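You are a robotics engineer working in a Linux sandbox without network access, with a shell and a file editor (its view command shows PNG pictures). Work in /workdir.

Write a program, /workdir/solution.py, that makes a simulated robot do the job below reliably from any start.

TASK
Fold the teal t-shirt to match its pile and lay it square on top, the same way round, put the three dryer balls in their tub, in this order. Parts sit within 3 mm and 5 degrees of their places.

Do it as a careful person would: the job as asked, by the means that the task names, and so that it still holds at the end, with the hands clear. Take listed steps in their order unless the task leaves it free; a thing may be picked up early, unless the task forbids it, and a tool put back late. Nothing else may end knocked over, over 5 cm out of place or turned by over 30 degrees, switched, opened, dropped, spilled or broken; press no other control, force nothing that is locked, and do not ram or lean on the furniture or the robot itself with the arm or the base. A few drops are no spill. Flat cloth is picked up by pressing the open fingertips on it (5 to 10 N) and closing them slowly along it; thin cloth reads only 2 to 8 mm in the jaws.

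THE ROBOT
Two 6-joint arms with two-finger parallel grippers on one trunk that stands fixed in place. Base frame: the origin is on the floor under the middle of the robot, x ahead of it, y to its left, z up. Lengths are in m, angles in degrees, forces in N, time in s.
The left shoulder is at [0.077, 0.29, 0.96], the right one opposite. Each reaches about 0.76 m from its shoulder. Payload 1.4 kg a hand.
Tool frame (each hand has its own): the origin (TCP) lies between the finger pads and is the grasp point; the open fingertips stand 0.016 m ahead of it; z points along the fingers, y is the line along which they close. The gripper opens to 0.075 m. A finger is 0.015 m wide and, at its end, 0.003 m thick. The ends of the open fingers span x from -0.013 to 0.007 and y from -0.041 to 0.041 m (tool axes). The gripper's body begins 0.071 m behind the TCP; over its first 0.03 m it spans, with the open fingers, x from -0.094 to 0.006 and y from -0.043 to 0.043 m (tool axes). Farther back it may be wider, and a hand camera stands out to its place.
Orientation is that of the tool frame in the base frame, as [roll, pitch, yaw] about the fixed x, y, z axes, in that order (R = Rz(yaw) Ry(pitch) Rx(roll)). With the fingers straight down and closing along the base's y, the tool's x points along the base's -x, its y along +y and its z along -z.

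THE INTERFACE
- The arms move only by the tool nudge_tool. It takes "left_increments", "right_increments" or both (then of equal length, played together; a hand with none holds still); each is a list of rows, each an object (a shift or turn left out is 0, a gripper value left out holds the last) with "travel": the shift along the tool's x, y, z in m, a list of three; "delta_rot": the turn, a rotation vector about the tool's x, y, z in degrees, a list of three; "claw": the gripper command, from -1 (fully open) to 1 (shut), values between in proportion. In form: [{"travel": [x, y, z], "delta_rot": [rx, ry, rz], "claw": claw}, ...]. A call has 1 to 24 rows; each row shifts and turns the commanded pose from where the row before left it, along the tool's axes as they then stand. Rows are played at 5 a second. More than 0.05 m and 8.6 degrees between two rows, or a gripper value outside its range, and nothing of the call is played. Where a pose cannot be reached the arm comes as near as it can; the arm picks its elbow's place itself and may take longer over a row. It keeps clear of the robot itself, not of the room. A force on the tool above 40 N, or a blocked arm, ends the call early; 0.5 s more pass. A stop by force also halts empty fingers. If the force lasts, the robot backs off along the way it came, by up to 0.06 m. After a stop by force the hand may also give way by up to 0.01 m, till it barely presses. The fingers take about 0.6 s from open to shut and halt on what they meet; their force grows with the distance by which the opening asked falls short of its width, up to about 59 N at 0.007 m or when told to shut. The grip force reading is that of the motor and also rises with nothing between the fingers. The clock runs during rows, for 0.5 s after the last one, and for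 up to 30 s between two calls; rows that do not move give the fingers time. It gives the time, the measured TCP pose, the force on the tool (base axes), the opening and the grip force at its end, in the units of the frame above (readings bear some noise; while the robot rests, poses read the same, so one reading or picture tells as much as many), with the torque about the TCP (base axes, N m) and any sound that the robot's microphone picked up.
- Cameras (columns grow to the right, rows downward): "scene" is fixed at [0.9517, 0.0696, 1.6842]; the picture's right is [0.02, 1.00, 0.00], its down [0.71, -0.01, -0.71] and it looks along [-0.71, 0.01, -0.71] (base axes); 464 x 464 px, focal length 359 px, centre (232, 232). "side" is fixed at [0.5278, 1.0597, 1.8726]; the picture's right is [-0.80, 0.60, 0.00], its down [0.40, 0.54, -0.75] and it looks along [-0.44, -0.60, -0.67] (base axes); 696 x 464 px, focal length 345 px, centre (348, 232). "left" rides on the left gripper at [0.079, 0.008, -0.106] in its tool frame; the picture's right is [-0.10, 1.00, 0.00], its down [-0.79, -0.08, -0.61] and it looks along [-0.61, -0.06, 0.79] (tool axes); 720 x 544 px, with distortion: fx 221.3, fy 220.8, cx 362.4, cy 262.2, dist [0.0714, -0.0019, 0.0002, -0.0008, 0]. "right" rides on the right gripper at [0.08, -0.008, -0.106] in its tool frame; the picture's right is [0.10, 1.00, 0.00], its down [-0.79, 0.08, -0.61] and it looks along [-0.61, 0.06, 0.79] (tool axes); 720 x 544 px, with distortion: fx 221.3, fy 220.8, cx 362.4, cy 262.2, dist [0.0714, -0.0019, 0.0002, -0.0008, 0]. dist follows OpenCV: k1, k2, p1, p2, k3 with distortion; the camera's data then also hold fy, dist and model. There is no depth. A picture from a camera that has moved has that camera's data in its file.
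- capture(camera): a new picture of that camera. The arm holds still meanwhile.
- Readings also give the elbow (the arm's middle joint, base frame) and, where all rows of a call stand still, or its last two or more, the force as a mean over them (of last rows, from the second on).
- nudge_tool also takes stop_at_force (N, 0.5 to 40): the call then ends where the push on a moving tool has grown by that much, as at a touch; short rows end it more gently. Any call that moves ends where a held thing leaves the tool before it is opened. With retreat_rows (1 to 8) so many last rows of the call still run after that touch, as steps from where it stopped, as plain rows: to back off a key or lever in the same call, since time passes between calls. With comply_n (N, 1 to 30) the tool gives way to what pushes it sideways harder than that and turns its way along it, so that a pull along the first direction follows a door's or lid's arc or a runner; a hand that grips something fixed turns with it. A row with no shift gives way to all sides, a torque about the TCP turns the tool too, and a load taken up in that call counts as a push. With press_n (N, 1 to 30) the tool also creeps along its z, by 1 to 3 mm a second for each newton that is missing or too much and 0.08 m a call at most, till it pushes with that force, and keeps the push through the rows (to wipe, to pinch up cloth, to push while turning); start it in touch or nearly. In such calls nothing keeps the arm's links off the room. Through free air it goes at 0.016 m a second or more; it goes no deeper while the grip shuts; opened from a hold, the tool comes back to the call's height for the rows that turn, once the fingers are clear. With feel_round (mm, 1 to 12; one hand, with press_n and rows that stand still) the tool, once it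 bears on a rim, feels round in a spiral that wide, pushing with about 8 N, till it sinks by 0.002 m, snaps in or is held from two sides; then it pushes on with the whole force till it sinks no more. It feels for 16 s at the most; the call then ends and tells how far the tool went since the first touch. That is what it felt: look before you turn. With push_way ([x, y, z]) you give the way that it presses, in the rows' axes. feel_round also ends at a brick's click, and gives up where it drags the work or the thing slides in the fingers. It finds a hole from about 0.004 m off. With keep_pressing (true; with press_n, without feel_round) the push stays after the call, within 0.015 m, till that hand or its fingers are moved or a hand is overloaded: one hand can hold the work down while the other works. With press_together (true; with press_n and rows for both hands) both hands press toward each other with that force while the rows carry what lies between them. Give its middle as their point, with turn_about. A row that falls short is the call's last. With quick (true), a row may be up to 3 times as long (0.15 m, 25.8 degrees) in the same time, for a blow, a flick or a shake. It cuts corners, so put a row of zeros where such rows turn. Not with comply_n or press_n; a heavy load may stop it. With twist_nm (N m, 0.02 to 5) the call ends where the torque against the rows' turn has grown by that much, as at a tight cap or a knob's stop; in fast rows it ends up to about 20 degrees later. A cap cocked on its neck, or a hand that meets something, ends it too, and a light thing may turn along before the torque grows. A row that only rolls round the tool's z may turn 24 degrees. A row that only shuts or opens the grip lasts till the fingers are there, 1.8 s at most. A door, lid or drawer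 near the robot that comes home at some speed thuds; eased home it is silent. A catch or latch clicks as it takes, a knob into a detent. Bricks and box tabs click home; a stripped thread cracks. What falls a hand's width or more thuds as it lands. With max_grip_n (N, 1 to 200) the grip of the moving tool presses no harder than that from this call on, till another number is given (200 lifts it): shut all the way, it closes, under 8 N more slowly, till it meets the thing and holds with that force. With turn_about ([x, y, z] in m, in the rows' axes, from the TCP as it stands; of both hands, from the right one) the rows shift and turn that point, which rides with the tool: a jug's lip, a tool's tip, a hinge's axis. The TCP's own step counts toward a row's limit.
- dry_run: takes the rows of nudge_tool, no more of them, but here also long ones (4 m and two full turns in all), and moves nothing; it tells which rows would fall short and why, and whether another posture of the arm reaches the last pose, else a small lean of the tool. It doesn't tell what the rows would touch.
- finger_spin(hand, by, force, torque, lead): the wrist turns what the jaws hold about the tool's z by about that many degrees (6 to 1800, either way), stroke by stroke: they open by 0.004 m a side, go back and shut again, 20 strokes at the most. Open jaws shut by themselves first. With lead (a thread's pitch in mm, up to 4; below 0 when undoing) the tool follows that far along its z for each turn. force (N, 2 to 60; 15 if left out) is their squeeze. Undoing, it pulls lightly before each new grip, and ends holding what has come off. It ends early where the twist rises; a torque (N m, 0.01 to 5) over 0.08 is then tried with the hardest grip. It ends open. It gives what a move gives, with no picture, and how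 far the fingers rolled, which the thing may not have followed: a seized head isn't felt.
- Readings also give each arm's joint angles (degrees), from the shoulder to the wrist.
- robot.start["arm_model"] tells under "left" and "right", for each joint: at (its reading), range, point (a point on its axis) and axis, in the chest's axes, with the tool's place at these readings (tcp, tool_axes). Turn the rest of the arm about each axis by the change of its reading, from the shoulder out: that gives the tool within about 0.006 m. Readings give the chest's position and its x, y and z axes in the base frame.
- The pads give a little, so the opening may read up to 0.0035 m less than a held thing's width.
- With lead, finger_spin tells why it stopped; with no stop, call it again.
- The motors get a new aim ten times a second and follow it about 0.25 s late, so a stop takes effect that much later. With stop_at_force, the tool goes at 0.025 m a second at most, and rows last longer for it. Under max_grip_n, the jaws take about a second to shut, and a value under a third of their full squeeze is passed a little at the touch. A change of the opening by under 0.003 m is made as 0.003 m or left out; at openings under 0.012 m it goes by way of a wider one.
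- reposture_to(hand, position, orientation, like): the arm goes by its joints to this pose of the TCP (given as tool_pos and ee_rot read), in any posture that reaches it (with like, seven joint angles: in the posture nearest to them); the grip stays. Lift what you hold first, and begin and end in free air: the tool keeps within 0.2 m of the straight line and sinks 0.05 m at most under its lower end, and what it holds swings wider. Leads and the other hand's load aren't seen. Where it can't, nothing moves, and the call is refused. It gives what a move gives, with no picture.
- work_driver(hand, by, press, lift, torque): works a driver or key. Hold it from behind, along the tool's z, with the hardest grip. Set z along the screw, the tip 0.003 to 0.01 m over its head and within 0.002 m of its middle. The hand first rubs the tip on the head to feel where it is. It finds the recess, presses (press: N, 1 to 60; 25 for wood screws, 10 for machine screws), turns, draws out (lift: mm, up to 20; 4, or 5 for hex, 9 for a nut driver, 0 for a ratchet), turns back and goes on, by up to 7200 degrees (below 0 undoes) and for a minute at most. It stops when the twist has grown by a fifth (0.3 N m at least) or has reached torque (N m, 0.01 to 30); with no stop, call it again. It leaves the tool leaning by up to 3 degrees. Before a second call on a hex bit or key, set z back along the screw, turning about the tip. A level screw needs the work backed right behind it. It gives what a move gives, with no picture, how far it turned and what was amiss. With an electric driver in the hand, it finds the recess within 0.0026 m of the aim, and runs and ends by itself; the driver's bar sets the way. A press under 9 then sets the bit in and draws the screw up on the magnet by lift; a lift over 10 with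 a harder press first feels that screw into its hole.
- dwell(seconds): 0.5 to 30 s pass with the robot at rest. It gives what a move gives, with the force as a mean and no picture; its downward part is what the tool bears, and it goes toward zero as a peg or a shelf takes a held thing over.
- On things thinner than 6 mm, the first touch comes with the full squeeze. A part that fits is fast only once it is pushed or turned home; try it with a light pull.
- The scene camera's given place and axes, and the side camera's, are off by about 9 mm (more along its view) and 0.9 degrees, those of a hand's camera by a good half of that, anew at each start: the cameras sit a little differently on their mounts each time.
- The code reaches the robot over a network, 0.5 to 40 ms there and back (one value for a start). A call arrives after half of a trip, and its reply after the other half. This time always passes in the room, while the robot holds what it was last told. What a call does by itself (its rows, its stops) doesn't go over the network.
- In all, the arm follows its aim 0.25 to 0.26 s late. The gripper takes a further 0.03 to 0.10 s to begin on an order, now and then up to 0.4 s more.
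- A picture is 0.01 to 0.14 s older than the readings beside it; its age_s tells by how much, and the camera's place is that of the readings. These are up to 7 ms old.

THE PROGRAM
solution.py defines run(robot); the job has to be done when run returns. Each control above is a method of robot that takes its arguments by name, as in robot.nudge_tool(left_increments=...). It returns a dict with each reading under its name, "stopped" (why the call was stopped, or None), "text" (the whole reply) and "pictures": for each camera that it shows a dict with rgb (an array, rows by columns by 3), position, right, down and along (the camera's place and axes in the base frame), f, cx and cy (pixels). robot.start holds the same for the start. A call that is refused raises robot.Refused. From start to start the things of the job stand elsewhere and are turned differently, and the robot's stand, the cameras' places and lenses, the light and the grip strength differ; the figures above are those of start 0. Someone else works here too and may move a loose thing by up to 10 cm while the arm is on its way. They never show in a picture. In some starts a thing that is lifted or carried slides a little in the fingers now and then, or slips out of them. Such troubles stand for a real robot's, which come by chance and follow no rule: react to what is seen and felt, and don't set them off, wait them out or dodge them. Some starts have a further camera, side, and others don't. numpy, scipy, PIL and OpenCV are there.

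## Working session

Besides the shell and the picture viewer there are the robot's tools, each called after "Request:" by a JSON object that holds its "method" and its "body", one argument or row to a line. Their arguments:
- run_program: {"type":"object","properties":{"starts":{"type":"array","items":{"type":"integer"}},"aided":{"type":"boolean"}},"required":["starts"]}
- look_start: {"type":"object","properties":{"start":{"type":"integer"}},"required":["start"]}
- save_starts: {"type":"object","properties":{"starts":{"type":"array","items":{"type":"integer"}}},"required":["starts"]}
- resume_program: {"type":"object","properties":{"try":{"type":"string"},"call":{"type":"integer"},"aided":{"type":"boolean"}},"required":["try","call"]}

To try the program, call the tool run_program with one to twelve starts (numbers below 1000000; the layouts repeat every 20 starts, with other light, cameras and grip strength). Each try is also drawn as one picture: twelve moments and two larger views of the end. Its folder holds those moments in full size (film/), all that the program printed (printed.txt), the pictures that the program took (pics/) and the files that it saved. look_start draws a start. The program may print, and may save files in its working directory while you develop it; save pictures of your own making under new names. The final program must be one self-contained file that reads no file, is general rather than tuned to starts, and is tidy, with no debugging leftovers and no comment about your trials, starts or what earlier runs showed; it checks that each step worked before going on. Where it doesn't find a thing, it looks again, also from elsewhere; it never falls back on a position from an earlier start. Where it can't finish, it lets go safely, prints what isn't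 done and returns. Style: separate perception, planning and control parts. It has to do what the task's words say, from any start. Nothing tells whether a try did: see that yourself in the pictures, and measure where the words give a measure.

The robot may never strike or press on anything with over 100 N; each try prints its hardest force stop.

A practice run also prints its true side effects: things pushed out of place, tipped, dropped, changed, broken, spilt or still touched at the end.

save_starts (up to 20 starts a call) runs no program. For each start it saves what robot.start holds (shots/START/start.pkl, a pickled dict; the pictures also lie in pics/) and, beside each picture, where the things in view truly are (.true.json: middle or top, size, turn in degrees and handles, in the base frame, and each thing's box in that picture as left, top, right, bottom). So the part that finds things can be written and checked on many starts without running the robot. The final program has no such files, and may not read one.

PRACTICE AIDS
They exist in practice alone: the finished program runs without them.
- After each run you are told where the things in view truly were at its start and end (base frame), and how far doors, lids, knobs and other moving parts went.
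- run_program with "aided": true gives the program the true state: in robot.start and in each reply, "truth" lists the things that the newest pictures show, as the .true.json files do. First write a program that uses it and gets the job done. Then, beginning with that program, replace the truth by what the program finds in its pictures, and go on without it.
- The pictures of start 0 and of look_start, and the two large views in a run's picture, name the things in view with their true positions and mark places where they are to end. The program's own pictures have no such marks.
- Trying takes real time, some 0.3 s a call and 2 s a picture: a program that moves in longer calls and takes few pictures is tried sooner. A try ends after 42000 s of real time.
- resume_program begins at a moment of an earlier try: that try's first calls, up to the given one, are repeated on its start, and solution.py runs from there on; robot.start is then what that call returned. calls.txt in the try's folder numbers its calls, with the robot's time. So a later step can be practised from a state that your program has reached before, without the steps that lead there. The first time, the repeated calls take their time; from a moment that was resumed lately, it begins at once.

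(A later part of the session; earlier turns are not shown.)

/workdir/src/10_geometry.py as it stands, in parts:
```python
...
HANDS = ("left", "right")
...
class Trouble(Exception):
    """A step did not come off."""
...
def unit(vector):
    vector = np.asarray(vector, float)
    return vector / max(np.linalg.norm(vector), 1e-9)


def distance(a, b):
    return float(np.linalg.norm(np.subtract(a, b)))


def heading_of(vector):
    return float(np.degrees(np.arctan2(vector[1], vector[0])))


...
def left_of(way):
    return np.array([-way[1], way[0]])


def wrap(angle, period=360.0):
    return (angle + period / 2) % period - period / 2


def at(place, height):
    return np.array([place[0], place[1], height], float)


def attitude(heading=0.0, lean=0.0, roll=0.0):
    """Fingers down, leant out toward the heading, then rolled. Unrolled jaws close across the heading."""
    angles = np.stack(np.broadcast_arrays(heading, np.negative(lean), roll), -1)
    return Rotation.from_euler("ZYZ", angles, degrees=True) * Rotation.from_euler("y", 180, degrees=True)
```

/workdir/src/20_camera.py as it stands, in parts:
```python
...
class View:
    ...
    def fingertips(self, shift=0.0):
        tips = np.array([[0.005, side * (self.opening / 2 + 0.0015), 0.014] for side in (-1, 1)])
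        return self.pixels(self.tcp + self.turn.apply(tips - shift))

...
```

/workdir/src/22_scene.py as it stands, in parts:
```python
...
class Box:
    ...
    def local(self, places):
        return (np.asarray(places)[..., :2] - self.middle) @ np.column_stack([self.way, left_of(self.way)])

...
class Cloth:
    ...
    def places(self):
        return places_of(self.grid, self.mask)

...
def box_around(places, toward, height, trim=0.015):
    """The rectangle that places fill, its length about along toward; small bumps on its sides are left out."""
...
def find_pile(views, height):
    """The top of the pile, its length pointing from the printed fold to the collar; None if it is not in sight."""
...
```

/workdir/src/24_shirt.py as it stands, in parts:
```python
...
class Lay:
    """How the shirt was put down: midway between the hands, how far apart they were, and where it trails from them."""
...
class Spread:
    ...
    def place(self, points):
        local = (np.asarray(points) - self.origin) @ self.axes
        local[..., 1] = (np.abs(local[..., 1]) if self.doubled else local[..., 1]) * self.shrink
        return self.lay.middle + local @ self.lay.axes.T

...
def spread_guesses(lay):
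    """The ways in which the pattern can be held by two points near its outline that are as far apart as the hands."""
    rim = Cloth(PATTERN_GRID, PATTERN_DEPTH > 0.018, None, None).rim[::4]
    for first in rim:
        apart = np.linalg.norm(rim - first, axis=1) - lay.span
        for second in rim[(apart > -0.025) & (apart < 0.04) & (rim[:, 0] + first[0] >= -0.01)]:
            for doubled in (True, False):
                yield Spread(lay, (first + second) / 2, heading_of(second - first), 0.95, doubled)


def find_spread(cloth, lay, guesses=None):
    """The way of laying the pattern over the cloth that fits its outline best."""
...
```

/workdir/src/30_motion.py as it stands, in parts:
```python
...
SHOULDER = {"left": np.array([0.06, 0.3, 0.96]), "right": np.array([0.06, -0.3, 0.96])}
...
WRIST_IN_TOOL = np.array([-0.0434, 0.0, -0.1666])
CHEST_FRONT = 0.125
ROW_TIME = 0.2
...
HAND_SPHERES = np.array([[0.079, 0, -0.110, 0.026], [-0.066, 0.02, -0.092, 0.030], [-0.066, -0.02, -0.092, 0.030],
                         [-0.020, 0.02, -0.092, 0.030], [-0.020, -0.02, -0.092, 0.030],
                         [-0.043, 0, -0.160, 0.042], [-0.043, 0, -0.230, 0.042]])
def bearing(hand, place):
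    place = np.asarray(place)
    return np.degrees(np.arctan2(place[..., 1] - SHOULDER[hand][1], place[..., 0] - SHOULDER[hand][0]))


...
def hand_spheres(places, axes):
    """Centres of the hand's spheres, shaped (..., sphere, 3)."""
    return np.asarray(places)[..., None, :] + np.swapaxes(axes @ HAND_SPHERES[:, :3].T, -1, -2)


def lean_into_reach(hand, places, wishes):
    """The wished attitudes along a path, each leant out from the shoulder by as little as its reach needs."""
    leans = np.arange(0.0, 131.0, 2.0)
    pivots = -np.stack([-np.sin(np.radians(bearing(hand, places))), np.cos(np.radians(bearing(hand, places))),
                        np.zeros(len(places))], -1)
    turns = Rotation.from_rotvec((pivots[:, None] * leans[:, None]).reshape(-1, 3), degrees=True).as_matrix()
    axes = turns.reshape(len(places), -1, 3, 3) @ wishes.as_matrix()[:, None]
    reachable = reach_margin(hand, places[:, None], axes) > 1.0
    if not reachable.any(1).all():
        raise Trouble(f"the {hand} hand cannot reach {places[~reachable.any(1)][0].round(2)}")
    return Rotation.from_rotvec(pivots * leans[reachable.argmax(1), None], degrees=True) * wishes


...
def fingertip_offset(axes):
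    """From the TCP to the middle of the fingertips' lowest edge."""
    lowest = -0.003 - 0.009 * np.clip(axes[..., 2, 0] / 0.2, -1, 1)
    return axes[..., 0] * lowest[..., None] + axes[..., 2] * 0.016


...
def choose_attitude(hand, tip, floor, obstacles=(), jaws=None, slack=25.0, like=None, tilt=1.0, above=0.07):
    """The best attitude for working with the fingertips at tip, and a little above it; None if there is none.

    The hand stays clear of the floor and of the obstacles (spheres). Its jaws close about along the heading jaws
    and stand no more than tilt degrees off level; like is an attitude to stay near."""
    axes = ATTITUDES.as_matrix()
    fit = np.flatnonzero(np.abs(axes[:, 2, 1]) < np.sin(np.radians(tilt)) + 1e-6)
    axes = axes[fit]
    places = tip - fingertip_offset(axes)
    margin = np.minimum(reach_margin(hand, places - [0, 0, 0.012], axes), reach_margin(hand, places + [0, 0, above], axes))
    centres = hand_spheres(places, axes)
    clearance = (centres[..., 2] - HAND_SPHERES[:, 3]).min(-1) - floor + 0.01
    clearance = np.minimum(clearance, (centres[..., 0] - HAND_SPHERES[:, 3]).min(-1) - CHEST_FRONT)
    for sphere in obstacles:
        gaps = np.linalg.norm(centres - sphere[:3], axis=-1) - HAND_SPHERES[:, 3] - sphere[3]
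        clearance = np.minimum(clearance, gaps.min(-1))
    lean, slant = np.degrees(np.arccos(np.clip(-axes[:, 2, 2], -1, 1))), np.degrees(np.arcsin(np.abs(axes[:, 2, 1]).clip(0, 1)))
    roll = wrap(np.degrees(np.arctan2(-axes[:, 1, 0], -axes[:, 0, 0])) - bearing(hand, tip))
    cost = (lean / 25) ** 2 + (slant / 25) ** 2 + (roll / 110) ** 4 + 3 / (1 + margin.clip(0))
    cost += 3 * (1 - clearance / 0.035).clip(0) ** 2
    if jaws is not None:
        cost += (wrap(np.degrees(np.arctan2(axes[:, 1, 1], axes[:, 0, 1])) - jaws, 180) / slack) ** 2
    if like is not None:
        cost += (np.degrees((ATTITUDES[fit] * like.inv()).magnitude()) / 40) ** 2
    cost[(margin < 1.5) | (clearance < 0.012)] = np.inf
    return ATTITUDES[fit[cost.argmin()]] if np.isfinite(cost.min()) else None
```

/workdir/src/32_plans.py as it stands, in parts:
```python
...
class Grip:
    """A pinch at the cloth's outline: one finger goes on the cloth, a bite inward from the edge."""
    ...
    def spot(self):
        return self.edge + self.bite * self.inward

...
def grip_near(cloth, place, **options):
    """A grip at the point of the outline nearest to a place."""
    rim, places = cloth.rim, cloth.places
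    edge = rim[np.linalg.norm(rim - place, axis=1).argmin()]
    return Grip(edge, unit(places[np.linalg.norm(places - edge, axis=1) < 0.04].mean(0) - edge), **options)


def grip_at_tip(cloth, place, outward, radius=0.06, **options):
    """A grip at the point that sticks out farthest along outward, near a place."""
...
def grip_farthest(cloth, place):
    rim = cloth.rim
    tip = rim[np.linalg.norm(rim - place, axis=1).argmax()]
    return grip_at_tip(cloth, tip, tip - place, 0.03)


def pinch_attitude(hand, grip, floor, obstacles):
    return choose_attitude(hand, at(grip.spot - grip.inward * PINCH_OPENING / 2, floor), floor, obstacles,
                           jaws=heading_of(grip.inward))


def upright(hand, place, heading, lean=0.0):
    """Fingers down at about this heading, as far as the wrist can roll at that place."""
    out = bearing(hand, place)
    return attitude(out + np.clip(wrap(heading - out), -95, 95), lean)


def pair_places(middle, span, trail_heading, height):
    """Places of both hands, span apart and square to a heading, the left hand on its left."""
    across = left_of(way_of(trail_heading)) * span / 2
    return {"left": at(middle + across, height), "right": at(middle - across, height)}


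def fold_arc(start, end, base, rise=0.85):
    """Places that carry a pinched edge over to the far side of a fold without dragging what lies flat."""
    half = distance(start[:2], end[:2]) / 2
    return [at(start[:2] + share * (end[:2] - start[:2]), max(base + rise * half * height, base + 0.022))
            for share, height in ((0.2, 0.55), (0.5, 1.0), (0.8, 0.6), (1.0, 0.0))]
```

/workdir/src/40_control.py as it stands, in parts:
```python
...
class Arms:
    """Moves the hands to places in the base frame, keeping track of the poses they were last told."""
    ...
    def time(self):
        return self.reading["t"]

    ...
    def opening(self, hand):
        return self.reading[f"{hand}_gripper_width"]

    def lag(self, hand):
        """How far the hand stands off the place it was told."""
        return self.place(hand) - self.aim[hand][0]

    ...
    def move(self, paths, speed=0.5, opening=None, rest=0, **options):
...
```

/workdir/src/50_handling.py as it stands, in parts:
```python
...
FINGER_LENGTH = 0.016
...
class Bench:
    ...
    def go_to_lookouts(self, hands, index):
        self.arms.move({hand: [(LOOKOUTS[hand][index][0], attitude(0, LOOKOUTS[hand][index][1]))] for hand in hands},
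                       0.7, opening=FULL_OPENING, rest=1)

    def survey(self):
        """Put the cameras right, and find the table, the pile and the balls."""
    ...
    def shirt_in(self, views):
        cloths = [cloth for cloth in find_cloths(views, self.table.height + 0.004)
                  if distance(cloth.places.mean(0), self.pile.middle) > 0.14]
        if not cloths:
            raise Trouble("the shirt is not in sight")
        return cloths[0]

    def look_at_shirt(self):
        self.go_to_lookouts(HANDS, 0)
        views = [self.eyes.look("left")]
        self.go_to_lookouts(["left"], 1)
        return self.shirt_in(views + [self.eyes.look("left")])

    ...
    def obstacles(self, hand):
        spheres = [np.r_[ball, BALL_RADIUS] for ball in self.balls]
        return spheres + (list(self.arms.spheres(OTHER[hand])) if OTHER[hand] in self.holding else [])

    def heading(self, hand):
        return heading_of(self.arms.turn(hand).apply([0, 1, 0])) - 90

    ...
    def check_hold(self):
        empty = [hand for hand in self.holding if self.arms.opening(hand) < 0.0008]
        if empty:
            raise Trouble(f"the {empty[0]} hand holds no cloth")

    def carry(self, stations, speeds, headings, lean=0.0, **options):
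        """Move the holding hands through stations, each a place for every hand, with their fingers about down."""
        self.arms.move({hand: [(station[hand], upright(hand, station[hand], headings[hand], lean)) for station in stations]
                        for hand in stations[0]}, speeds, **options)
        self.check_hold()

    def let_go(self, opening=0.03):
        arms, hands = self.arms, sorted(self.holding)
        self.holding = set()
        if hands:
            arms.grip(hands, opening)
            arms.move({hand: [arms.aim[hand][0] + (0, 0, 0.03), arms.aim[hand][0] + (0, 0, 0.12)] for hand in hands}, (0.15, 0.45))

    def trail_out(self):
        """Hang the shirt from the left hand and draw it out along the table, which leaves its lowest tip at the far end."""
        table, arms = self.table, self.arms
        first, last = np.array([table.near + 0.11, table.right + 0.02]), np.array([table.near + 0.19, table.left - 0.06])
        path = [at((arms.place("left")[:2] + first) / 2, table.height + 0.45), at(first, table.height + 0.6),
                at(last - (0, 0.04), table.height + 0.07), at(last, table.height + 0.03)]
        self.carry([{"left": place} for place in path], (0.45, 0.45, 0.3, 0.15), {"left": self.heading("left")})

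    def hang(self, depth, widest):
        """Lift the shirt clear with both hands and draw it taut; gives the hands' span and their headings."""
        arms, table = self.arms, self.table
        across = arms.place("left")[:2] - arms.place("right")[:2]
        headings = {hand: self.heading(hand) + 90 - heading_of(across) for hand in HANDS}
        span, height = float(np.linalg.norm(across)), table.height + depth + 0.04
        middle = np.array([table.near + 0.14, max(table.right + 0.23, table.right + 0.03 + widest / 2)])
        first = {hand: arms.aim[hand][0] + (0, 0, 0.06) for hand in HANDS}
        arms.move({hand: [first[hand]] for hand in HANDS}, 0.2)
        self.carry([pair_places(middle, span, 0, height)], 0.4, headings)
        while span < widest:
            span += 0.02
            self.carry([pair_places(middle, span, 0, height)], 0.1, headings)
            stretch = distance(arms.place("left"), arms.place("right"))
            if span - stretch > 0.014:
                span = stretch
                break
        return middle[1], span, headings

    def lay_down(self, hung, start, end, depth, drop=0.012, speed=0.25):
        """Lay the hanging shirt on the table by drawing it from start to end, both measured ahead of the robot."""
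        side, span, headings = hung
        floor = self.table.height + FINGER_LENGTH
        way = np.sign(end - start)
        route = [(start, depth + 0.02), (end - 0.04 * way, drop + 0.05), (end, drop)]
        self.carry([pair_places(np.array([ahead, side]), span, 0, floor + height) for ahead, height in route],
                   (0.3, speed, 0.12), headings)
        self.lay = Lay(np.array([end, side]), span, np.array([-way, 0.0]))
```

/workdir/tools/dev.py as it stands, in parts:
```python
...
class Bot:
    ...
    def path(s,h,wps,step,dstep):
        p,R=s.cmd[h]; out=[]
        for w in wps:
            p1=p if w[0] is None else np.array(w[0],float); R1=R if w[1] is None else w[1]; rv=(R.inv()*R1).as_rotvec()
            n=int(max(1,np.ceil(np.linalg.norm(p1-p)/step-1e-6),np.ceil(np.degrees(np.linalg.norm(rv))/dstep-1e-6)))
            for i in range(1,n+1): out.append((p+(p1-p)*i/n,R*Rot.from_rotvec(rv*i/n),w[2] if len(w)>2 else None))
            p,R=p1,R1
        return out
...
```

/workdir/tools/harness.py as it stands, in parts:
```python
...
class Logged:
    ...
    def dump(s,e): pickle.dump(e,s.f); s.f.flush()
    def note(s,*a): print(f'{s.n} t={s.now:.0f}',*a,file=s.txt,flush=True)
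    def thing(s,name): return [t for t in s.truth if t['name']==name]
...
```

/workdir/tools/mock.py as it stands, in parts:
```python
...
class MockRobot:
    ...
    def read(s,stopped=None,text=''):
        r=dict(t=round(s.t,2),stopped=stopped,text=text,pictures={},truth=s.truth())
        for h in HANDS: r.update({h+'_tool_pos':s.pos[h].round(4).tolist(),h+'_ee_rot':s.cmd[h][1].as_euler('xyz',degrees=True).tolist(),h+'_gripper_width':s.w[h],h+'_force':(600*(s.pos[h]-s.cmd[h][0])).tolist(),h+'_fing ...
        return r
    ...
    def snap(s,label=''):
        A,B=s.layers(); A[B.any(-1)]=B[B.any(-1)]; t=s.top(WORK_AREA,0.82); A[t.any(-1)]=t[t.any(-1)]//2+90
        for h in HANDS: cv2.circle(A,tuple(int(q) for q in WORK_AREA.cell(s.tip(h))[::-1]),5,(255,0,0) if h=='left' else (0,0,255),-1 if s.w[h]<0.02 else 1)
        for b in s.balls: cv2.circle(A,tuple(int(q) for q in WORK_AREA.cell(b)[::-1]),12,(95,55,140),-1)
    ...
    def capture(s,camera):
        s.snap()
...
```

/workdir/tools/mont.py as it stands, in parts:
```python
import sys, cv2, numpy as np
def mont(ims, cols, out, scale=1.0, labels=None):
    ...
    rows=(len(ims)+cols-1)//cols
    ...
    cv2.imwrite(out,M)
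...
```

```bash
cd /workdir; cat > exp/b2.py <<'E'
def truth_spread(bot,cloth,lay):
    t=bot.thing('teal t-shirt')
    if not t: return find_spread(cloth,lay)
    P=np.array(t[0]['own_corners']+[t[0]['neck']])[:,:2]; Q=np.array([(-HEM[0],0),HEM,SLEEVE_TIP,(-SLEEVE_TIP[0],SLEEVE_TIP[1]),(0,0.435)])
    cost=lambda g:min(np.minimum(np.linalg.norm(g.place(Q*(m,1))-P,axis=1),0.15)@[1,1,.6,.6,1] for m in(1,-1))/4.2
    G=sorted(spread_guesses(lay),key=cost); s=find_spread(cloth,lay,G[:12]); u=find_spread(cloth,lay)
    bot.note('spread truth: ov %.2f err %.3f dbl %d | blind: ov %.2f err %.3f dbl %d'%(s.overlap,cost(s),s.doubled,u.overlap,cost(u),u.doubled),'open',t[0].get('lies_open'),'print %.4f'%(cloth.printed.sum()*4e-6))
    return u if cost(u)<cost(s)+0.012 else s
def say_truth(bot,tag):
    t=bot.thing('teal t-shirt')
    if t: bot.note(tag,(np.array(t[0]['own_corners']+[t[0]['neck']])*100).round().astype(int).tolist(),t[0].get('lies_open'),t[0].get('top_z'))
class Exp(Bench):
    def __init__(s,bot): super().__init__(bot); s.bot=bot
    def shots(s):
        for c in ('scene','side'):
            if c in s.bot.start['pictures']: s.bot.capture(camera=c)
    def look(s):
        s.cloth=s.look_at_shirt(); say_truth(s.bot,'seen'); return s.cloth
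    def look_closer(s,hand,grip,cloth):
        g=super().look_closer(hand,grip,cloth); s.bot.note('closer',hand,g.edge.round(3),((g.edge-grip.edge)*1000).round()); return g
    def pinch(s,*a,**k):
        try: return super().pinch(*a,**k)
        finally: s.bot.note('pinched',[(h,s.arms.opening(h),(s.arms.lag(h)*1000).round().tolist()) for h in s.holding])
    def tips(s):
        cloth=s.look(); c=cloth.places.mean(0); rim=cloth.rim; rim=rim[(rim[:,0]<0.6)&(rim[:,0]>0.25)&((rim-c)[:,0]<0.03)]
        tip=rim[np.linalg.norm(rim-c,axis=1).argmax()]; grip=grip_at_tip(cloth,tip,tip-c,0.02)
        for k in range(4):
            s.pinch({'left':grip},cloth); s.trail_out()
            s.arms.move({'right':[((0.29,-0.03,1.05),attitude(20,16))]},0.7,rest=1); cloth=s.shirt_in([s.eyes.look('right')]); s.shots()
            grip=grip_farthest(cloth,s.arms.place('left')[:2]); n=distance(grip.edge,s.arms.place('left')[:2]); s.bot.note('trail %.3f'%n,grip.edge.round(3)); say_truth(s.bot,'trail')
            if (n>0.49 or k>=1 and n>0.45 or k==3) and pinch_attitude('right',grip,s.table.height,s.obstacles('right')): break
            s.let_go(); s.go_to_lookouts(['right'],0)
        s.pinch({'right':grip},cloth); hung=s.hang(0.38,0.56); s.shots(); say_truth(s.bot,'hung %.3f'%hung[1]); s.lay_down(hung,0.19,0.57,0.33,0.03); s.let_go()
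    def marks(s,kind,u):
        sp=s.spread; cloth=s.cloth; G=[]
        for m in (1,-1):
            if kind=='Sh':
                p=np.array([m*u,np.interp(u,[NECK[0],SHOULDER_SEAM[0],SLEEVE_TIP[0]],[NECK[1],SHOULDER_SEAM[1],SLEEVE_TIP[1]])]); G.append(grip_near(cloth,sp.place(p),bite=0.022))
            else:
                p,o=(np.array(HEM)*(m,1),(m,-1)) if kind=='Hem' else (np.array(SLEEVE_TIP)*(m,1),(m,0.2)); G.append(grip_at_tip(cloth,sp.place(p),sp.place(p)-sp.place(p-0.06*unit(o))))
        G.sort(key=lambda g:-g.edge[1]); return G
    def hold(s,kind,style,u=0.15):
        s.look(); s.spread=truth_spread(s.bot,s.cloth,s.lay); G=s.marks(kind,u)
        if abs(G[0].edge[1]-G[1].edge[1])<0.1: G.sort(key=lambda g:-g.edge[0])
        s.pinch(dict(zip(HANDS,G)),s.cloth); depth={'Sh':0.43,'Hem':0.44,'Sl':0.35}[kind]
        if style=='drag':
            a=s.arms; st={h:a.aim[h][0] for h in HANDS}; d=0.635-np.mean([st[h][0] for h in HANDS]); w={h:[d,0.004*k,0.035] for h,k in zip(HANDS,(1,-1))}
            s.carry([{h:st[h]+[0,0,0.025] for h in HANDS},{h:st[h]+w[h] for h in HANDS}],0.1,{h:s.heading(h) for h in HANDS})
            s.lay=Lay((a.place('left')+a.place('right'))[:2]/2,distance(a.place('left'),a.place('right')),np.array([-1.,0])); s.let_go(); return
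        hung=s.hang(depth,{'Sh':2*u+0.01,'Hem':0.33,'Sl':0.52}[kind]); s.shots(); s.eyes.look('left'); say_truth(s.bot,'hung %.3f'%hung[1])
        side,span,hd=hung; z=s.table.height+0.016; P=lambda x,h:pair_places(np.array([x,side]),span,0,z+h); end=0.27 if kind=='Sh' else 0.24
        if kind!='Sl': side=0.18; hung=(side,span,hd)
        if style=='away': s.lay_down(hung,0.19,0.63 if kind=='Hem' else 0.58,depth-0.03,0.035)
        if style=='toward': s.lay_down(hung,0.69,end+0.01*(u>0.17),depth-0.02)
        if style=='edge': s.lay_down(hung,0.66,0.232,depth-0.02)
        if style=='fling':
            s.carry([P(0.27,depth+0.02)],0.3,hd,rest=1); end=end if kind=='Sh' else 0.33
            s.carry([P(0.62,depth),P(0.48,0.2),P(end+0.03,0.05),P(end,0.012)],(0.6,0.6,0.45,0.15),hd); s.lay=Lay(np.array([end,side]),span,np.array([1.,0]))
        if style=='swap':
            mid=lambda y,h:pair_places(np.array([0.40,y]),span,-90,z+h); hd={h:hd[h]-45 for h in HANDS}
            s.carry([pair_places(np.array([0.40,0.1]),span,-45,z+0.45)],0.4,hd); s.bot.note('turned')
            s.carry([mid(0.12,0.44),mid(0.12,0.2),mid(0.0,0.03)],0.3,hd); s.lay=Lay(np.array([0.40,0.0]),span,np.array([0,1.]))
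        if style in('toward','fling'): s.eyes.look('left')
        s.let_go()
    def fold_over(s,grips,side,w):
        f=s.frame; out=side*left_of(f.way); a=s.arms; grips=s.pinch(grips,s.cloth); paths={}
        for h,g in grips.items():
            d=(g.spot-f.middle)@out-w[h]; st=a.aim[h][0]; tgt=g.spot-2*max(d,0.015)*out; paths[h]=fold_arc(st,tgt,s.table.height+FINGER_LENGTH); s.bot.note('fold',h,g.spot.round(3),tgt.round(3))
        s.carry([{h:paths[h][i] for h in paths} for i in range(4)],0.16,{h:s.heading(h) for h in paths}); s.let_go(); s.look()
    def sides(s,v):
        s.look(); sp=truth_spread(s.bot,s.cloth,s.lay); way=unit(sp.place((0,0.45))-sp.place((0,0.))); s.frame=f=Box(sp.place((0,0.225)),way,0.45,0.33,0.75)
        if way[0]>-0.8: raise Trouble('not collar near')
        for side in (1,-1):
            out=side*left_of(way)
            def sleeve(): return grip_at_tip(s.cloth,f.place(0.1,side*0.24),out,0.09)
            def hem():
                c=grip_at_tip(s.cloth,f.place(-0.225,side*0.165),out-way); g=grip_near(s.cloth,c.edge+0.03*way+0.01*out); return Grip(g.edge,-out,0.02)
            wh=(0.095,0.085)[v%2]; hs='right' if side==1 else 'left'
            if side==1 and v%4<2: s.fold_over({'right':sleeve(),'left':hem()},side,{'right':0.103,'left':wh})
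            else:
                for k in ((0,1) if v%3 else (1,0)):
                    if k==0: s.fold_over({hs:sleeve()},side,{hs:0.103})
                    else: s.fold_over({'left':hem()},side,{'left':wh})
    def cross(s,v):
        cloth=s.cloth; b=box_around(cloth.places,(-1,0),0.75); a=s.arms; yaw=wrap(heading_of(b.way)-180); s.bot.note('strip',b); z=s.table.height+FINGER_LENGTH
        G={h:grip_near(cloth,b.place(b.length/2,k*0.08)) for h,k in zip(HANDS,(-1,1))}; G={h:Grip(g.edge,-b.way,0.03) for h,g in G.items()}
        G=s.pinch(G,cloth,{'left':attitude(yaw-90,18),'right':attitude(yaw+90,18)}); hd={'left':yaw-90,'right':yaw+90}
        mid=(G['left'].spot+G['right'].spot)/2; span=distance(G['left'].spot,G['right'].spot); hem=b.place(-b.length/2,0); l=(hem-mid)@-b.way; want=min(0.30,l)
        for hgt in np.arange(0.1,0.3,0.005):
            fl=0.2
            for _ in range(30): A=0.6*max(fl,0.01); fl=0.5*fl+0.5*(l-np.sqrt(hgt**2+2*A*hgt))
            if A*np.arccosh(1+hgt/A)+fl<want: break
        P=lambda d,h:pair_places(mid-d*b.way,span,yaw,z+h)
        s.carry([P(0,hgt)],0.2,hd,18,rest=1); s.eyes.look('left'); s.eyes.look('right'); say_truth(s.bot,'apex %.3f'%hgt); t=s.bot.thing('teal t-shirt')
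        got=(np.array(t[0]['own_corners'])[:2,:2].mean(0)-mid)@-b.way if t else want; s.bot.note('hem want %.3f got %.3f'%(want,got)); got=np.clip(got,0.24,0.33)
        top=0.235; end=got+2*top+0.012-(l+0.03)-0.03; r=top-0.03
        s.carry([P(end-r,0.88*r),P(end-0.4*r,0.42*r),P(end,0.03)],0.16,hd,18); s.let_go(); s.look()
    def transport(s,v):
        cloth=s.cloth; b=box_around(cloth.places,(1,0),0.76); a=s.arms; yaw=heading_of(b.way); s.bot.note('packet',b); z=s.table.height+FINGER_LENGTH
        s.go_to_lookouts(['right'],1); V=[s.eyes.look('right')]; s.go_to_lookouts(['right'],0); p=s.pile=find_pile(V+[s.eyes.look('right')],s.pile.height) or s.pile; py=heading_of(p.way); s.bot.note('pile',p)
        if v%2==0:
            G={h:Grip(grip_near(cloth,b.place(-b.length/2,k*0.07)).edge,b.way,0.028) for h,k in zip(HANDS,(1,-1))}; hd={'left':-75,'right':75}; lean=18
        else:
            G={h:Grip(grip_near(cloth,b.place(-b.length/2+0.022,k*b.width/2)).edge,-k*left_of(b.way),0.026) for h,k in zip(HANDS,(1,-1))}; hd={'left':-20,'right':10}; lean=0
        G=s.pinch(G,cloth,{h:attitude(yaw+hd[h],lean) for h in HANDS}); mid=(G['left'].spot+G['right'].spot)/2; span=distance(G['left'].spot,G['right'].spot)+(0 if v%2==0 else 0.012)
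        loc=b.local(mid); end=p.place(*loc); depth=b.length/2-loc[0]; top=p.height+FINGER_LENGTH; hd={h:hd[h]+py for h in HANDS}
        P=lambda d,h:pair_places(end+d*p.way,span,py,top+h)
        far=next(d for d in np.arange(depth+0.02,0,-0.005) if distance(P(d,0)['left'][:2],SHOULDER['left'][:2])<0.755); s.bot.note('far %.3f depth %.3f'%(far,depth))
        s.carry([pair_places(mid+0.5*depth*b.way,span,yaw,z+0.8*depth),pair_places(mid+0.3*depth*b.way,span,yaw,top+depth+0.04),P(0.08,depth+0.04),P(far,depth+0.02)],(0.2,0.2,0.25,0.15),hd,lean); s.shots()
        s.carry([P(far,depth-0.02),P(0.35*far,0.5*depth),P(0.015,0.05),P(0,0.018)],0.12,hd,lean); s.let_go()
        s.go_to_lookouts(HANDS,1); s.eyes.look('right'); s.go_to_lookouts(HANDS,0); s.eyes.look('right'); s.shots(); s.bot.note(s.bot.thing('teal t-shirt'),s.bot.thing('folded teal t-shirt'))
SCRIPTS=[[('Sh','toward'),('Sh','toward'),('Hem','away'),('Sl','edge'),('Hem','drag')],
         [('Sh','fling'),('Sh','fling'),('Hem','away'),('Sh','toward',0.19)],
         [('Sl','edge'),('Hem','drag'),('Sh','toward',0.19),('Sl','edge'),('Hem','drag')],
         [('Sl','away'),('Hem','away'),('Sh','toward',0.12),('Sh','fling',0.19)],
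         [('Sl','fling'),('Hem','away'),('Sh','swap'),('Sh','toward')],
         [('Sl','edge'),('Hem','drag')]]
def main(bot):
    e=Exp(bot); v=bot.number%12; e.survey(); bot.note(e.table,e.pile,np.round(e.balls,3).tolist())
    steps=[('tips',)]+[('hold',*a) for a in SCRIPTS[v%6]]+[('sides',v//2),('cross',v),('transport',v//2+v//6)]
    for name,*a in steps:
        for attempt in range(2):
            bot.note('==',name,*a,'min %.0f'%((time.time()-bot.t0)/60))
            try: getattr(e,name)(*a); break
            except Trouble as t:
                bot.note('TROUBLE',t); high=e.holding and max(e.arms.place(h)[2] for h in e.holding)>0.9
                if high:
                    if len(e.holding)==2 and min(e.arms.opening(h) for h in HANDS)>0.0008: e.lay_down((0.2,distance(e.arms.place('left'),e.arms.place('right')),{'left':0,'right':0}),0.3,0.5,0.3,0.05)
                    else: e.arms.move({h:[at(np.clip(e.arms.aim[h][0][:2],(0.35,-0.02),(0.5,0.5)),0.85)] for h in e.holding},0.3)
                e.let_go()
                if high and name=='hold': e.tips()
                elif name!='tips': e.look()
def run(robot):
    bot=Logged(robot,95)
    try: main(bot)
    except BaseException: bot.note(traceback.format_exc()); print('failed')
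    print('min %.0f'%((time.time()-bot.t0)/60))
E
cat > tools/mockrun.py <<'E'
"mockrun.py exp|final N [N..]: run on the mock, film in view/m<N>.png"
import sys,os
exec(open('/workdir/tools/offline.py').read()); exec(open('/workdir/tools/mock.py').read()); exec(open('/workdir/tools/harness.py').read())
if sys.argv[1]!='final': exec(compile(open(f'/workdir/exp/{sys.argv[1]}.py').read(),sys.argv[1],'exec'))
for n in map(int,sys.argv[2:]):
    d=f'/tmp/mock/m_start{n}'; os.makedirs(d,exist_ok=True); os.chdir(d); t=time.time()
    r=MockRobot(n,os.environ.get('STATE','heap'),[float(x) for x in os.environ.get('SLIPS','').split()])
    moves=[]; _m=Arms.move
    def rec(s,paths,*a,**k): moves.append(({h:[(np.array(q[0]).tolist(),q[1].as_quat().tolist()) if isinstance(q,tuple) else q.tolist() for q in p] for h,p in paths.items()},a,k,sys._getframe(2).f_code.co_name)); return _m(s,paths,*a,**k)
    Arms.move=rec; run(r); Arms.move=_m; r.snap('end'); pickle.dump(moves,open('moves.pkl','wb'))
    print(n,'real %.0f sim %.0f awake %.0f'%(time.time()-t,r.t,r.awake),r.warn)
    if os.path.exists('notes.txt'): os.system("grep -A14 -E 'Traceback' notes.txt; grep TROUBLE notes.txt")
    mont([f for f,_ in r.film],6,f'/workdir/view/m{n}.png',0.45,[l for _,l in r.film])
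E
export OMP_NUM_THREADS=1 OPENBLAS_NUM_THREADS=1; python tools/mockrun.py b2 0 > /tmp/o0 2>&1 & python tools/mockrun.py b2 5; wait; cat /tmp/o0; cat /tmp/mock/m_start5/notes.txt | cut -c1-220
```

```text
60 t=74 Traceback (most recent call last):
  File "b2", line 135, in run
  File "b2", line 124, in main
  File "b2", line 43, in hold
  File "b2", line 6, in truth_spread
    d=f'/tmp/mock/m_start{n}'; os.makedirs(d,exist_ok=True); os.chdir(d); t=time.time()
                                              ^^^^^^^^^^^^^^^^^^^^^^^^^^^^^
  File "src", line 545, in find_spread
ValueError: max() iterable argument is empty

failed
min 0
5 real 10 sim 74 awake 43 []
87 t=100 TROUBLE the right hand cannot pinch at [0.65 0.06]
95 t=104 TROUBLE the right hand cannot pinch at [0.65 0.06]
173 t=186 TROUBLE the right hand cannot reach [0.63 0.22 0.84]
187 t=200 TROUBLE the right hand cannot reach [0.61 0.24 0.84]
min 1
0 real 33 sim 229 awake 114 [(134.0, 'right body on table/pile'), (207.9, 'hands meet')]
13 t=9 Table(height=np.float64(0.7413), near=np.float64(0.218), left=np.float64(0.5980000000000001), right=-0.06999999999999995) Box(middle=array([ 0.417, -0.369]), way=array([0.999, 0.052]), length=np.float64(0.22936756
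13 t=9 == tips min 0
17 t=11 seen [[40, 22, 74], [41, 24, 74], [40, 20, 74], [47, 19, 74], [40, 19, 75]] 0 0.75
19 t=13 closer left [0.358 0.176] [-2.  0.]
21 t=17 pinched [('left', 0.004, [0.0, 0.0, 9.0])]
24 t=24 trail 0.229 [0.37  0.312]
24 t=24 trail [[33, 37, 74], [41, 40, 74], [35, 35, 74], [39, 44, 74], [41, 47, 74]] 0 0.75
29 t=29 closer left [0.368 0.314] [-2.  2.]
31 t=33 pinched [('left', 0.004, [0.0, 0.0, 9.0])]
34 t=39 trail 0.438 [0.3   0.114]
34 t=39 trail [[39, 11, 74], [28, 23, 74], [40, 52, 74], [30, 11, 74], [38, 32, 74]] 0 0.75
39 t=45 closer left [0.298 0.116] [-2.  2.]
41 t=49 pinched [('left', 0.004, [0.0, -0.0, 9.0])]
44 t=55 trail 0.514 [0.36  0.026]
44 t=55 trail [[38, 24, 74], [36, 2, 74], [32, 8, 74], [41, 54, 76], [34, 30, 74]] 0 0.75
46 t=56 closer right [0.358 0.026] [-2.  0.]
48 t=60 pinched [('left', 0.004, [-0.0, 0.0, 0.0]), ('right', 0.004, [-0.0, 0.0, 9.0])]
53 t=65 hung 0.543 [[36, 22, 90], [36, -3, 114], [37, 18, 80], [36, 52, 115], [36, 40, 91]] 0 0.75
56 t=71 == hold Sl edge min 0
60 t=74 seen [[36, 22, 74], [58, 0, 75], [36, 20, 74], [55, 51, 74], [35, 39, 74]] 0 0.75
60 t=74 Traceback (most recent call last):
  File "b2", line 135, in run
  File "b2", line 124, in main
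  File "b2", line 43, in hold
  File "b2", line 6, in truth_spread
    d=f'/tmp/mock/m_start{n}'; os.makedirs(d,exist_ok=True); os.chdir(d); t=time.time()
                                              ^^^^^^^^^^^^^^^^^^^^^^^^^^^^^
  File "src", line 545, in find_spread
ValueError: max() iterable argument is empty
```

View /workdir/view/m0.png

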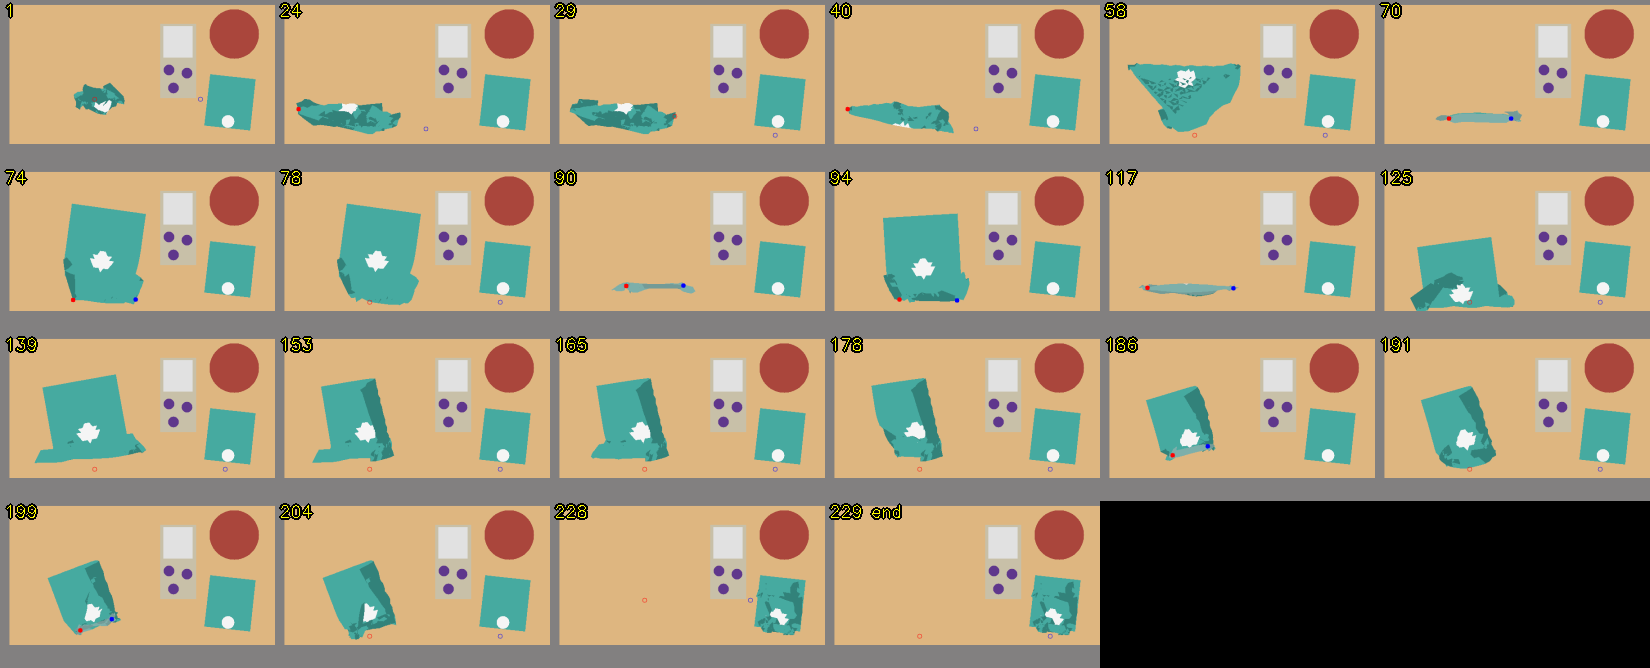

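```bash
grep -E "==|spread|hung|TROUBLE|trail 0" /tmp/mock/m_start0/notes.txt | cut -c1-150
```

```text
14 t=10 == tips min 0
25 t=24 trail 0.457 [0.346 0.082]
35 t=40 trail 0.478 [0.274 0.07 ]
44 t=50 hung 0.507 [[32, 32, 92], [33, 51, 114], [32, 38, 82], [32, 1, 115], [32, 13, 93]] 0 0.75
47 t=56 == hold Sh toward min 0
51 t=60 spread truth: ov 0.89 err 0.039 dbl 1 | blind: ov 0.89 err 0.039 dbl 1 open 0 print 0.0040
61 t=70 hung 0.285 [[32, -1, 81], [34, 31, 77], [32, 27, 103], [36, 6, 112], [32, 21, 118]] 0 0.75
65 t=77 == hold Sh toward min 0
69 t=79 spread truth: ov 0.87 err 0.040 dbl 1 | blind: ov 0.87 err 0.040 dbl 1 open 0 print 0.0052
79 t=90 hung 0.262 [[34, 5, 81], [31, 37, 83], [30, 28, 109], [34, 8, 108], [33, 18, 116]] 0 0.75
83 t=97 == hold Hem away min 0
87 t=100 spread truth: ov 0.90 err 0.038 dbl 1 | blind: ov 0.86 err 0.150 dbl 1 open 0 print 0.0053
87 t=100 TROUBLE the right hand cannot pinch at [0.65 0.06]
91 t=102 == hold Hem away min 0
95 t=104 spread truth: ov 0.90 err 0.038 dbl 1 | blind: ov 0.86 err 0.150 dbl 1 open 0 print 0.0053
95 t=104 TROUBLE the right hand cannot pinch at [0.65 0.06]
99 t=106 == hold Sl edge min 0
103 t=108 spread truth: ov 0.90 err 0.038 dbl 1 | blind: ov 0.86 err 0.150 dbl 1 open 0 print 0.0053
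112 t=117 hung 0.385 [[30, 14, 79], [33, 45, 84], [33, 45, 103], [32, 5, 109], [32, 24, 98]] 0 0.75
115 t=124 == hold Hem drag min 0
119 t=126 spread truth: ov 0.91 err 0.014 dbl 1 | blind: ov 0.90 err 0.016 dbl 1 open 0 print 0.0050
127 t=137 == sides 0 min 0
131 t=140 spread truth: ov 0.84 err 0.047 dbl 0 | blind: ov 0.83 err 0.074 dbl 1 open 0 print 0.0053
165 t=179 == cross 0 min 0
173 t=186 TROUBLE the right hand cannot reach [0.63 0.22 0.84]
179 t=192 == cross 0 min 0
187 t=200 TROUBLE the right hand cannot reach [0.61 0.24 0.84]
193 t=205 == transport 0 min 0
```

```bash
cd /workdir; python - <<'E'
s=open('src/32_plans.py').read()
a=s.index('def upright('); b=s.index('def pair_places')
s=s[:a]+'''def carry_pose(hand, tip, heading, lean, floor, obstacles):
    """A pose with the fingertips at tip and the fingers about down at this heading, as far as reach and room allow."""
    out = bearing(hand, tip)
    wish = attitude(out + np.clip(wrap(heading - out), -95, 95), lean)
    place = tip - fingertip_offset(wish.as_matrix())
    for _ in range(2):
        turn = lean_into_reach(hand, place[None], Rotation.concatenate([wish]))[0]
        place = tip - fingertip_offset(turn.as_matrix())
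    if room_for(place, turn.as_matrix(), floor, obstacles) > 0.012:
        return place, wish
    turn = choose_attitude(hand, tip, floor, obstacles, like=turn, tilt=90, above=0.03)
    if turn is None:
        raise Trouble(f"the {hand} hand has no room at {tip.round(2)}")
    return tip - fingertip_offset(turn.as_matrix()), turn


'''+s[b:]
open('src/32_plans.py','w').write(s)
s=open('src/30_motion.py').read()
a=s.index('    centres = hand_spheres(places, axes)\n    clearance'); b=s.index('    lean, slant =')
s=s[:a]+'    clearance = room_for(places, axes, floor, obstacles)\n'+s[b:]
s=s.replace('''def lean_into_reach(''','''def room_for(places, axes, floor, obstacles):
    """The least gap between the hand's body and the floor, the robot's chest or the obstacles (spheres)."""
    centres, radii = hand_spheres(places, axes), HAND_SPHERES[:, 3]
    gaps = [centres[..., 2] - floor + 0.005, np.maximum(centres[..., 0] - CHEST_FRONT, centres[..., 2] - CHEST_TOP)]
    gaps += [np.linalg.norm(centres - sphere[:3], axis=-1) - sphere[3] for sphere in obstacles]
    return (np.min(gaps, axis=0) - radii).min(-1)


def lean_into_reach(''').replace('CHEST_FRONT = 0.125','CHEST_FRONT, CHEST_TOP = 0.125, 0.97')
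open('src/30_motion.py','w').write(s)
s=open('src/24_shirt.py').read()
s=s.replace("axis=1) - lay.span\n","axis=1) - min(lay.span, 0.5)\n")
open('src/24_shirt.py','w').write(s)
s=open('src/50_handling.py').read()
a=s.index('    def carry('); b=s.index('    def let_go')
s=s[:a]+'''    def carry(self, stations, speeds, headings, lean=0.0, **options):
        """Move the holding hands through stations, each a place for every hand's fingertips."""
        balls = [np.r_[ball, BALL_RADIUS] for ball in self.balls]
        self.arms.move({hand: [carry_pose(hand, station[hand], headings[hand], lean, self.table.height, balls)
                               for station in stations] for hand in stations[0]}, speeds, **options)
        self.check_hold()

'''+s[b:]
s=s.replace('''    def heading(self, hand):''','''    def tip(self, hand):
        return self.arms.place(hand) + fingertip_offset(self.arms.turn(hand).as_matrix())

    def heading(self, hand):''')
a=s.index('    def trail_out(')
s=s[:a]+'''    def trail_out(self):
        """Hang the shirt from the left hand and draw it out along the table, which leaves its lowest tip at the far end."""
        table = self.table
        first, last = np.array([table.near + 0.12, table.right + 0.02]), np.array([table.near + 0.19, table.left - 0.06])
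        path = [at((self.tip("left")[:2] + first) / 2, table.height + 0.45), at(first, table.height + 0.6),
                at(last - (0, 0.04), table.height + 0.06), at(last, table.height + 0.02)]
        self.carry([{"left": place} for place in path], (0.45, 0.45, 0.3, 0.15), {"left": self.heading("left")})

    def hang(self, depth, widest):
        """Lift the shirt clear with both hands and draw it taut; gives the hands' span and their headings."""
        table, tips = self.table, {hand: self.tip(hand) for hand in HANDS}
        across = (tips["left"] - tips["right"])[:2]
        before = {hand: self.heading(hand) for hand in HANDS}
        headings = {hand: before[hand] + 90 - heading_of(across) for hand in HANDS}
        span, height = float(np.linalg.norm(across)), table.height + depth + 0.05
        middle = np.array([table.near + 0.14, max(table.right + 0.23, table.right + 0.03 + widest / 2)])
        self.arms.move({hand: [self.arms.aim[hand][0] + (0, 0, 0.08)] for hand in HANDS}, 0.2)
        self.carry([pair_places(middle, span, 0, height)], 0.4, headings)
        while span < widest:
            span += 0.02
            self.carry([pair_places(middle, span, 0, height)], 0.1, headings)
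            stretch = distance(self.tip("left"), self.tip("right"))
            if span - stretch > 0.014:
                span = stretch
                break
        return span, headings

    def lay_down(self, hung, start, end, side, depth, drop=0.012, speed=0.25):
        """Lay the hanging shirt on the table by drawing it from start to end, both measured ahead of the robot."""
        span, headings = hung
        way = np.sign(end - start)
        route = [(start, depth + 0.02), (end - 0.04 * way, drop + 0.05), (end, drop)]
        self.carry([pair_places(np.array([ahead, side]), span, 0, self.table.height + height) for ahead, height in route],
                   (0.3, speed, 0.12), headings)
        self.lay = Lay(np.array([end, side]), span, np.array([-way, 0.0]))
'''
s=s.replace('''        before = {hand: self.heading(hand) for hand in HANDS}
        headings = {hand: before[hand] + 90 - heading_of(across) for hand in HANDS}''','''        headings = {hand: self.heading(hand) + 90 - heading_of(across) for hand in HANDS}''')
open('src/50_handling.py','w').write(s)

s=open('exp/b2.py').read()
s=s.replace("'hung %.3f'%hung[1]); s.lay_down(hung,0.19,0.57,0.33,0.03)","'hung %.3f'%hung[0]); s.lay_down(hung,0.19,0.57,max(0.23,hung[0]/2-0.02),0.33,0.03)")
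a=s.index("    def hold(s,"); b=s.index("    def fold_over")
s=s[:a]+'''    def hold(s,kind,style,u=0.15):
        s.look(); s.spread=truth_spread(s.bot,s.cloth,s.lay); G=s.marks(kind,u); z=s.table.height
        if abs(G[0].edge[1]-G[1].edge[1])<0.1: G.sort(key=lambda g:-g.edge[0])
        for k in range(3):
            if kind=='Hem' and not pinch_attitude('right',G[1],z,s.obstacles('right')): G=[grip_near(s.cloth,g.edge+[-0.025,0.01*m]) for g,m in zip(G,(1,-1))]
        if style=='twist': G=[Grip(g.edge+0.014*g.inward-0.022*left_of(g.inward),left_of(g.inward),0.044) for g in G]
        s.pinch(dict(zip(HANDS,G)),s.cloth); depth={'Sh':0.43-(u-0.15)*0.6,'Hem':0.44,'Sl':0.35}[kind]
        if style=='drag':
            st={h:s.tip(h) for h in HANDS}; d=0.215+s.lay.middle[0]*0+0.45-s.spread.place((0,0.))[0]; w={h:[d,0.004*k,0.03] for h,k in zip(HANDS,(1,-1))}
            s.carry([{h:st[h]+[0,0,0.025] for h in HANDS},{h:st[h]+w[h] for h in HANDS}],0.1,{h:s.heading(h) for h in HANDS})
            s.lay=Lay((s.tip('left')+s.tip('right'))[:2]/2,distance(s.tip('left'),s.tip('right')),np.array([-1.,0])); s.let_go(); return
        hung=s.hang(depth,{'Sh':2*u+0.01,'Hem':0.33,'Sl':0.52}[kind]); s.shots(); s.eyes.look('left'); say_truth(s.bot,'hung %.3f'%hung[0])
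        span,hd=hung; side=0.16; P=lambda x,h:pair_places(np.array([x,side]),span,0,z+h); end=0.27 if kind=='Sh' else 0.24
        if style=='twist':
            hd={'left':hd['left']-90,'right':hd['right']+90}; s.carry([P(0.36,depth+0.05)],0.2,hd,rest=2); s.shots(); hung=span,hd; style='toward'
        if style=='away': s.lay_down(hung,0.19,0.58 if kind=='Sl' else 0.63,max(0.17,span/2-0.02),depth-0.03,0.035)
        if style=='toward': s.lay_down(hung,0.69,end+0.01*(u>0.17),side,depth-0.02)
        if style=='edge': s.lay_down(hung,0.66,0.228,side,depth-0.02)
        if style=='fling':
            s.carry([P(0.27,depth+0.03)],0.3,hd,rest=1); end=end if kind=='Sh' else 0.28
            s.carry([P(0.62,depth),P(0.48,0.2),P(end+0.03,0.05),P(end,0.012)],(0.6,0.6,0.45,0.15),hd); s.lay=Lay(np.array([end,side]),span,np.array([1.,0]))
        if style=='swap':
            mid=lambda y,h:pair_places(np.array([0.41,y]),span,90,z+h); hd={h:hd[h]+45 for h in HANDS}
            s.carry([pair_places(np.array([0.40,0.15]),span,45,z+0.47),mid(0.2,0.45),mid(0.2,0.25),mid(0.05,0.06),mid(0.02,0.02)],0.3,hd); s.lay=Lay(np.array([0.41,0.02]),span,np.array([0,1.]))
        if style in('toward','fling','edge'): s.eyes.look('left')
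        s.let_go()
'''+s[b:]
s=s.replace("st=a.aim[h][0]; tgt","st=s.tip(h); tgt").replace("s.table.height+FINGER_LENGTH); s.bot.note('fold'","s.table.height); s.bot.note('fold'").replace("z=s.table.height+FINGER_LENGTH","z=s.table.height").replace("top=p.height+FINGER_LENGTH","top=p.height").replace("SHOULDER['left'][:2])<0.755","SHOULDER['left'][:2])<0.765")
s=s.replace("e.lay_down((0.2,distance(e.arms.place('left'),e.arms.place('right')),{'left':0,'right':0}),0.3,0.5,0.3,0.05)","e.lay_down((distance(e.tip('left'),e.tip('right')),{'left':0,'right':0}),0.3,0.5,0.2,0.3,0.05)")
a=s.index("SCRIPTS=");b=s.index("def main")
s=s[:a]+'''E_=[('Sl','edge'),('Hem','drag')]
SCRIPTS=[[('Sh','toward'),('Sh','toward')],[('Sh','fling'),('Sh','fling',0.19)],E_,[('Sl','away'),('Hem','away'),('Sh','twist',0.12)],
         [('Sh','away'),('Hem','away')]+E_,E_+[('Sh','toward')],[('Sh','edge',0.2),('Hem','drag')],[('Sl','edge'),('Hem','swap'),('Hem','away')]+E_,
         E_+[('Sh','twist',0.11)],[('Sh','edge',0.2),('Hem','away')],[('Sl','fling'),('Hem','away'),('Sh','edge',0.2),('Hem','drag')],E_]
'''+s[b:].replace("SCRIPTS[v%6]","SCRIPTS[v]").replace("('sides',v//2)","('sides',v)").replace("v//2+v//6","v//2")
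open('exp/b2.py','w').write(s)
E
export OMP_NUM_THREADS=1 OPENBLAS_NUM_THREADS=1; python tools/mockrun.py b2 1 2 3 4 5 6 > /tmp/o0 2>&1 & python tools/mockrun.py b2 0 7 8 9 10 11; wait; cat /tmp/o0
```

```text
126 t=143 TROUBLE the right hand cannot reach [0.62 0.23 0.79]
132 t=148 TROUBLE the left hand cannot reach [0.41 0.3  0.92]
140 t=153 TROUBLE the left hand cannot reach [0.39 0.3  0.91]
148 t=157 TROUBLE the left hand cannot reach [0.39 0.3  0.91]
91 t=110 TROUBLE the right hand cannot pinch at [0.3  0.21]
99 t=114 TROUBLE the right hand cannot pinch at [0.3  0.21]
139 t=155 TROUBLE not collar near
147 t=159 TROUBLE not collar near
151 t=162 TROUBLE the left hand cannot reach [0.45 0.29 0.91]
155 t=164 TROUBLE the left hand cannot reach [0.45 0.29 0.91]
168 t=174 TROUBLE the left hand cannot reach [ 0.59 -0.25  1.18]
183 t=188 TROUBLE the left hand cannot reach [ 0.6  -0.24  1.18]
75 t=86 TROUBLE the left hand cannot reach [0.19 0.33 1.19]
112 t=133 TROUBLE the left hand cannot reach [0.19 0.34 1.19]
161 t=204 TROUBLE not collar near
169 t=208 TROUBLE not collar near
181 t=218 TROUBLE the left hand cannot reach [0.88 0.32 0.79]
195 t=230 TROUBLE the left hand cannot reach [0.86 0.3  0.79]
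6 t=2 Traceback (most recent call last):
  File "b2", line 136, in run
  File "b2", line 120, in main
  File "src", line 903, in survey
Trouble: the table with the balls, or the pile, is not in sight

min 0
0 real 22 sim 159 awake 77 []
min 0
7 real 31 sim 192 awake 90 [(98.2, 'hands meet'), (102.4, 'left hand meets other arm'), (102.4, 'right hand meets other arm')]
min 0
8 real 24 sim 172 awake 90 [(152.0, 'hands meet'), (160.1, 'cloth on ball')]
min 1
9 real 34 sim 258 awake 149 [(238.6, 'hands meet')]
failed
min 0
10 real 2 sim 2 awake 0 []
min 0
11 real 25 sim 196 awake 102 [(160.9, 'hands meet'), (184.3, 'cloth on ball')]
135 t=152 TROUBLE the left hand cannot reach [0.86 0.18 0.79]
149 t=164 TROUBLE the right hand cannot reach [0.79 0.06 0.79]
75 t=85 TROUBLE the left hand cannot reach [0.19 0.32 1.19]
133 t=165 TROUBLE the left hand cannot reach [0.19 0.3  1.19]
6 t=2 Traceback (most recent call last):
  File "b2", line 136, in run
  File "b2", line 120, in main
  File "src", line 903, in survey
Trouble: the table with the balls, or the pile, is not in sight

93 t=115 TROUBLE the right hand cannot reach [0.61 0.31 0.79]
108 t=129 TROUBLE the right hand cannot reach [0.62 0.31 0.79]
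118 t=136 TROUBLE not collar near
126 t=140 TROUBLE not collar near
min 0
1 real 25 sim 190 awake 97 [(111.0, 'overstretched'), (111.0, 'hands meet'), (111.0, 'left hand meets other arm'), (111.0, 'right hand meets other arm')]
min 0
2 real 27 sim 211 awake 111 [(198.5, 'cloth on ball')]
min 1
3 real 42 sim 332 awake 196 [(82.1, 'hands meet')]
failed
min 0
4 real 2 sim 2 awake 0 []
min 0
5 real 26 sim 186 awake 97 [(115.9, 'right hand meets other arm'), (166.5, 'hands meet'), (174.2, 'cloth on ball')]
min 0
6 real 27 sim 182 awake 92 [(110.1, 'right hand meets other arm'), (169.7, 'cloth on ball')]
```

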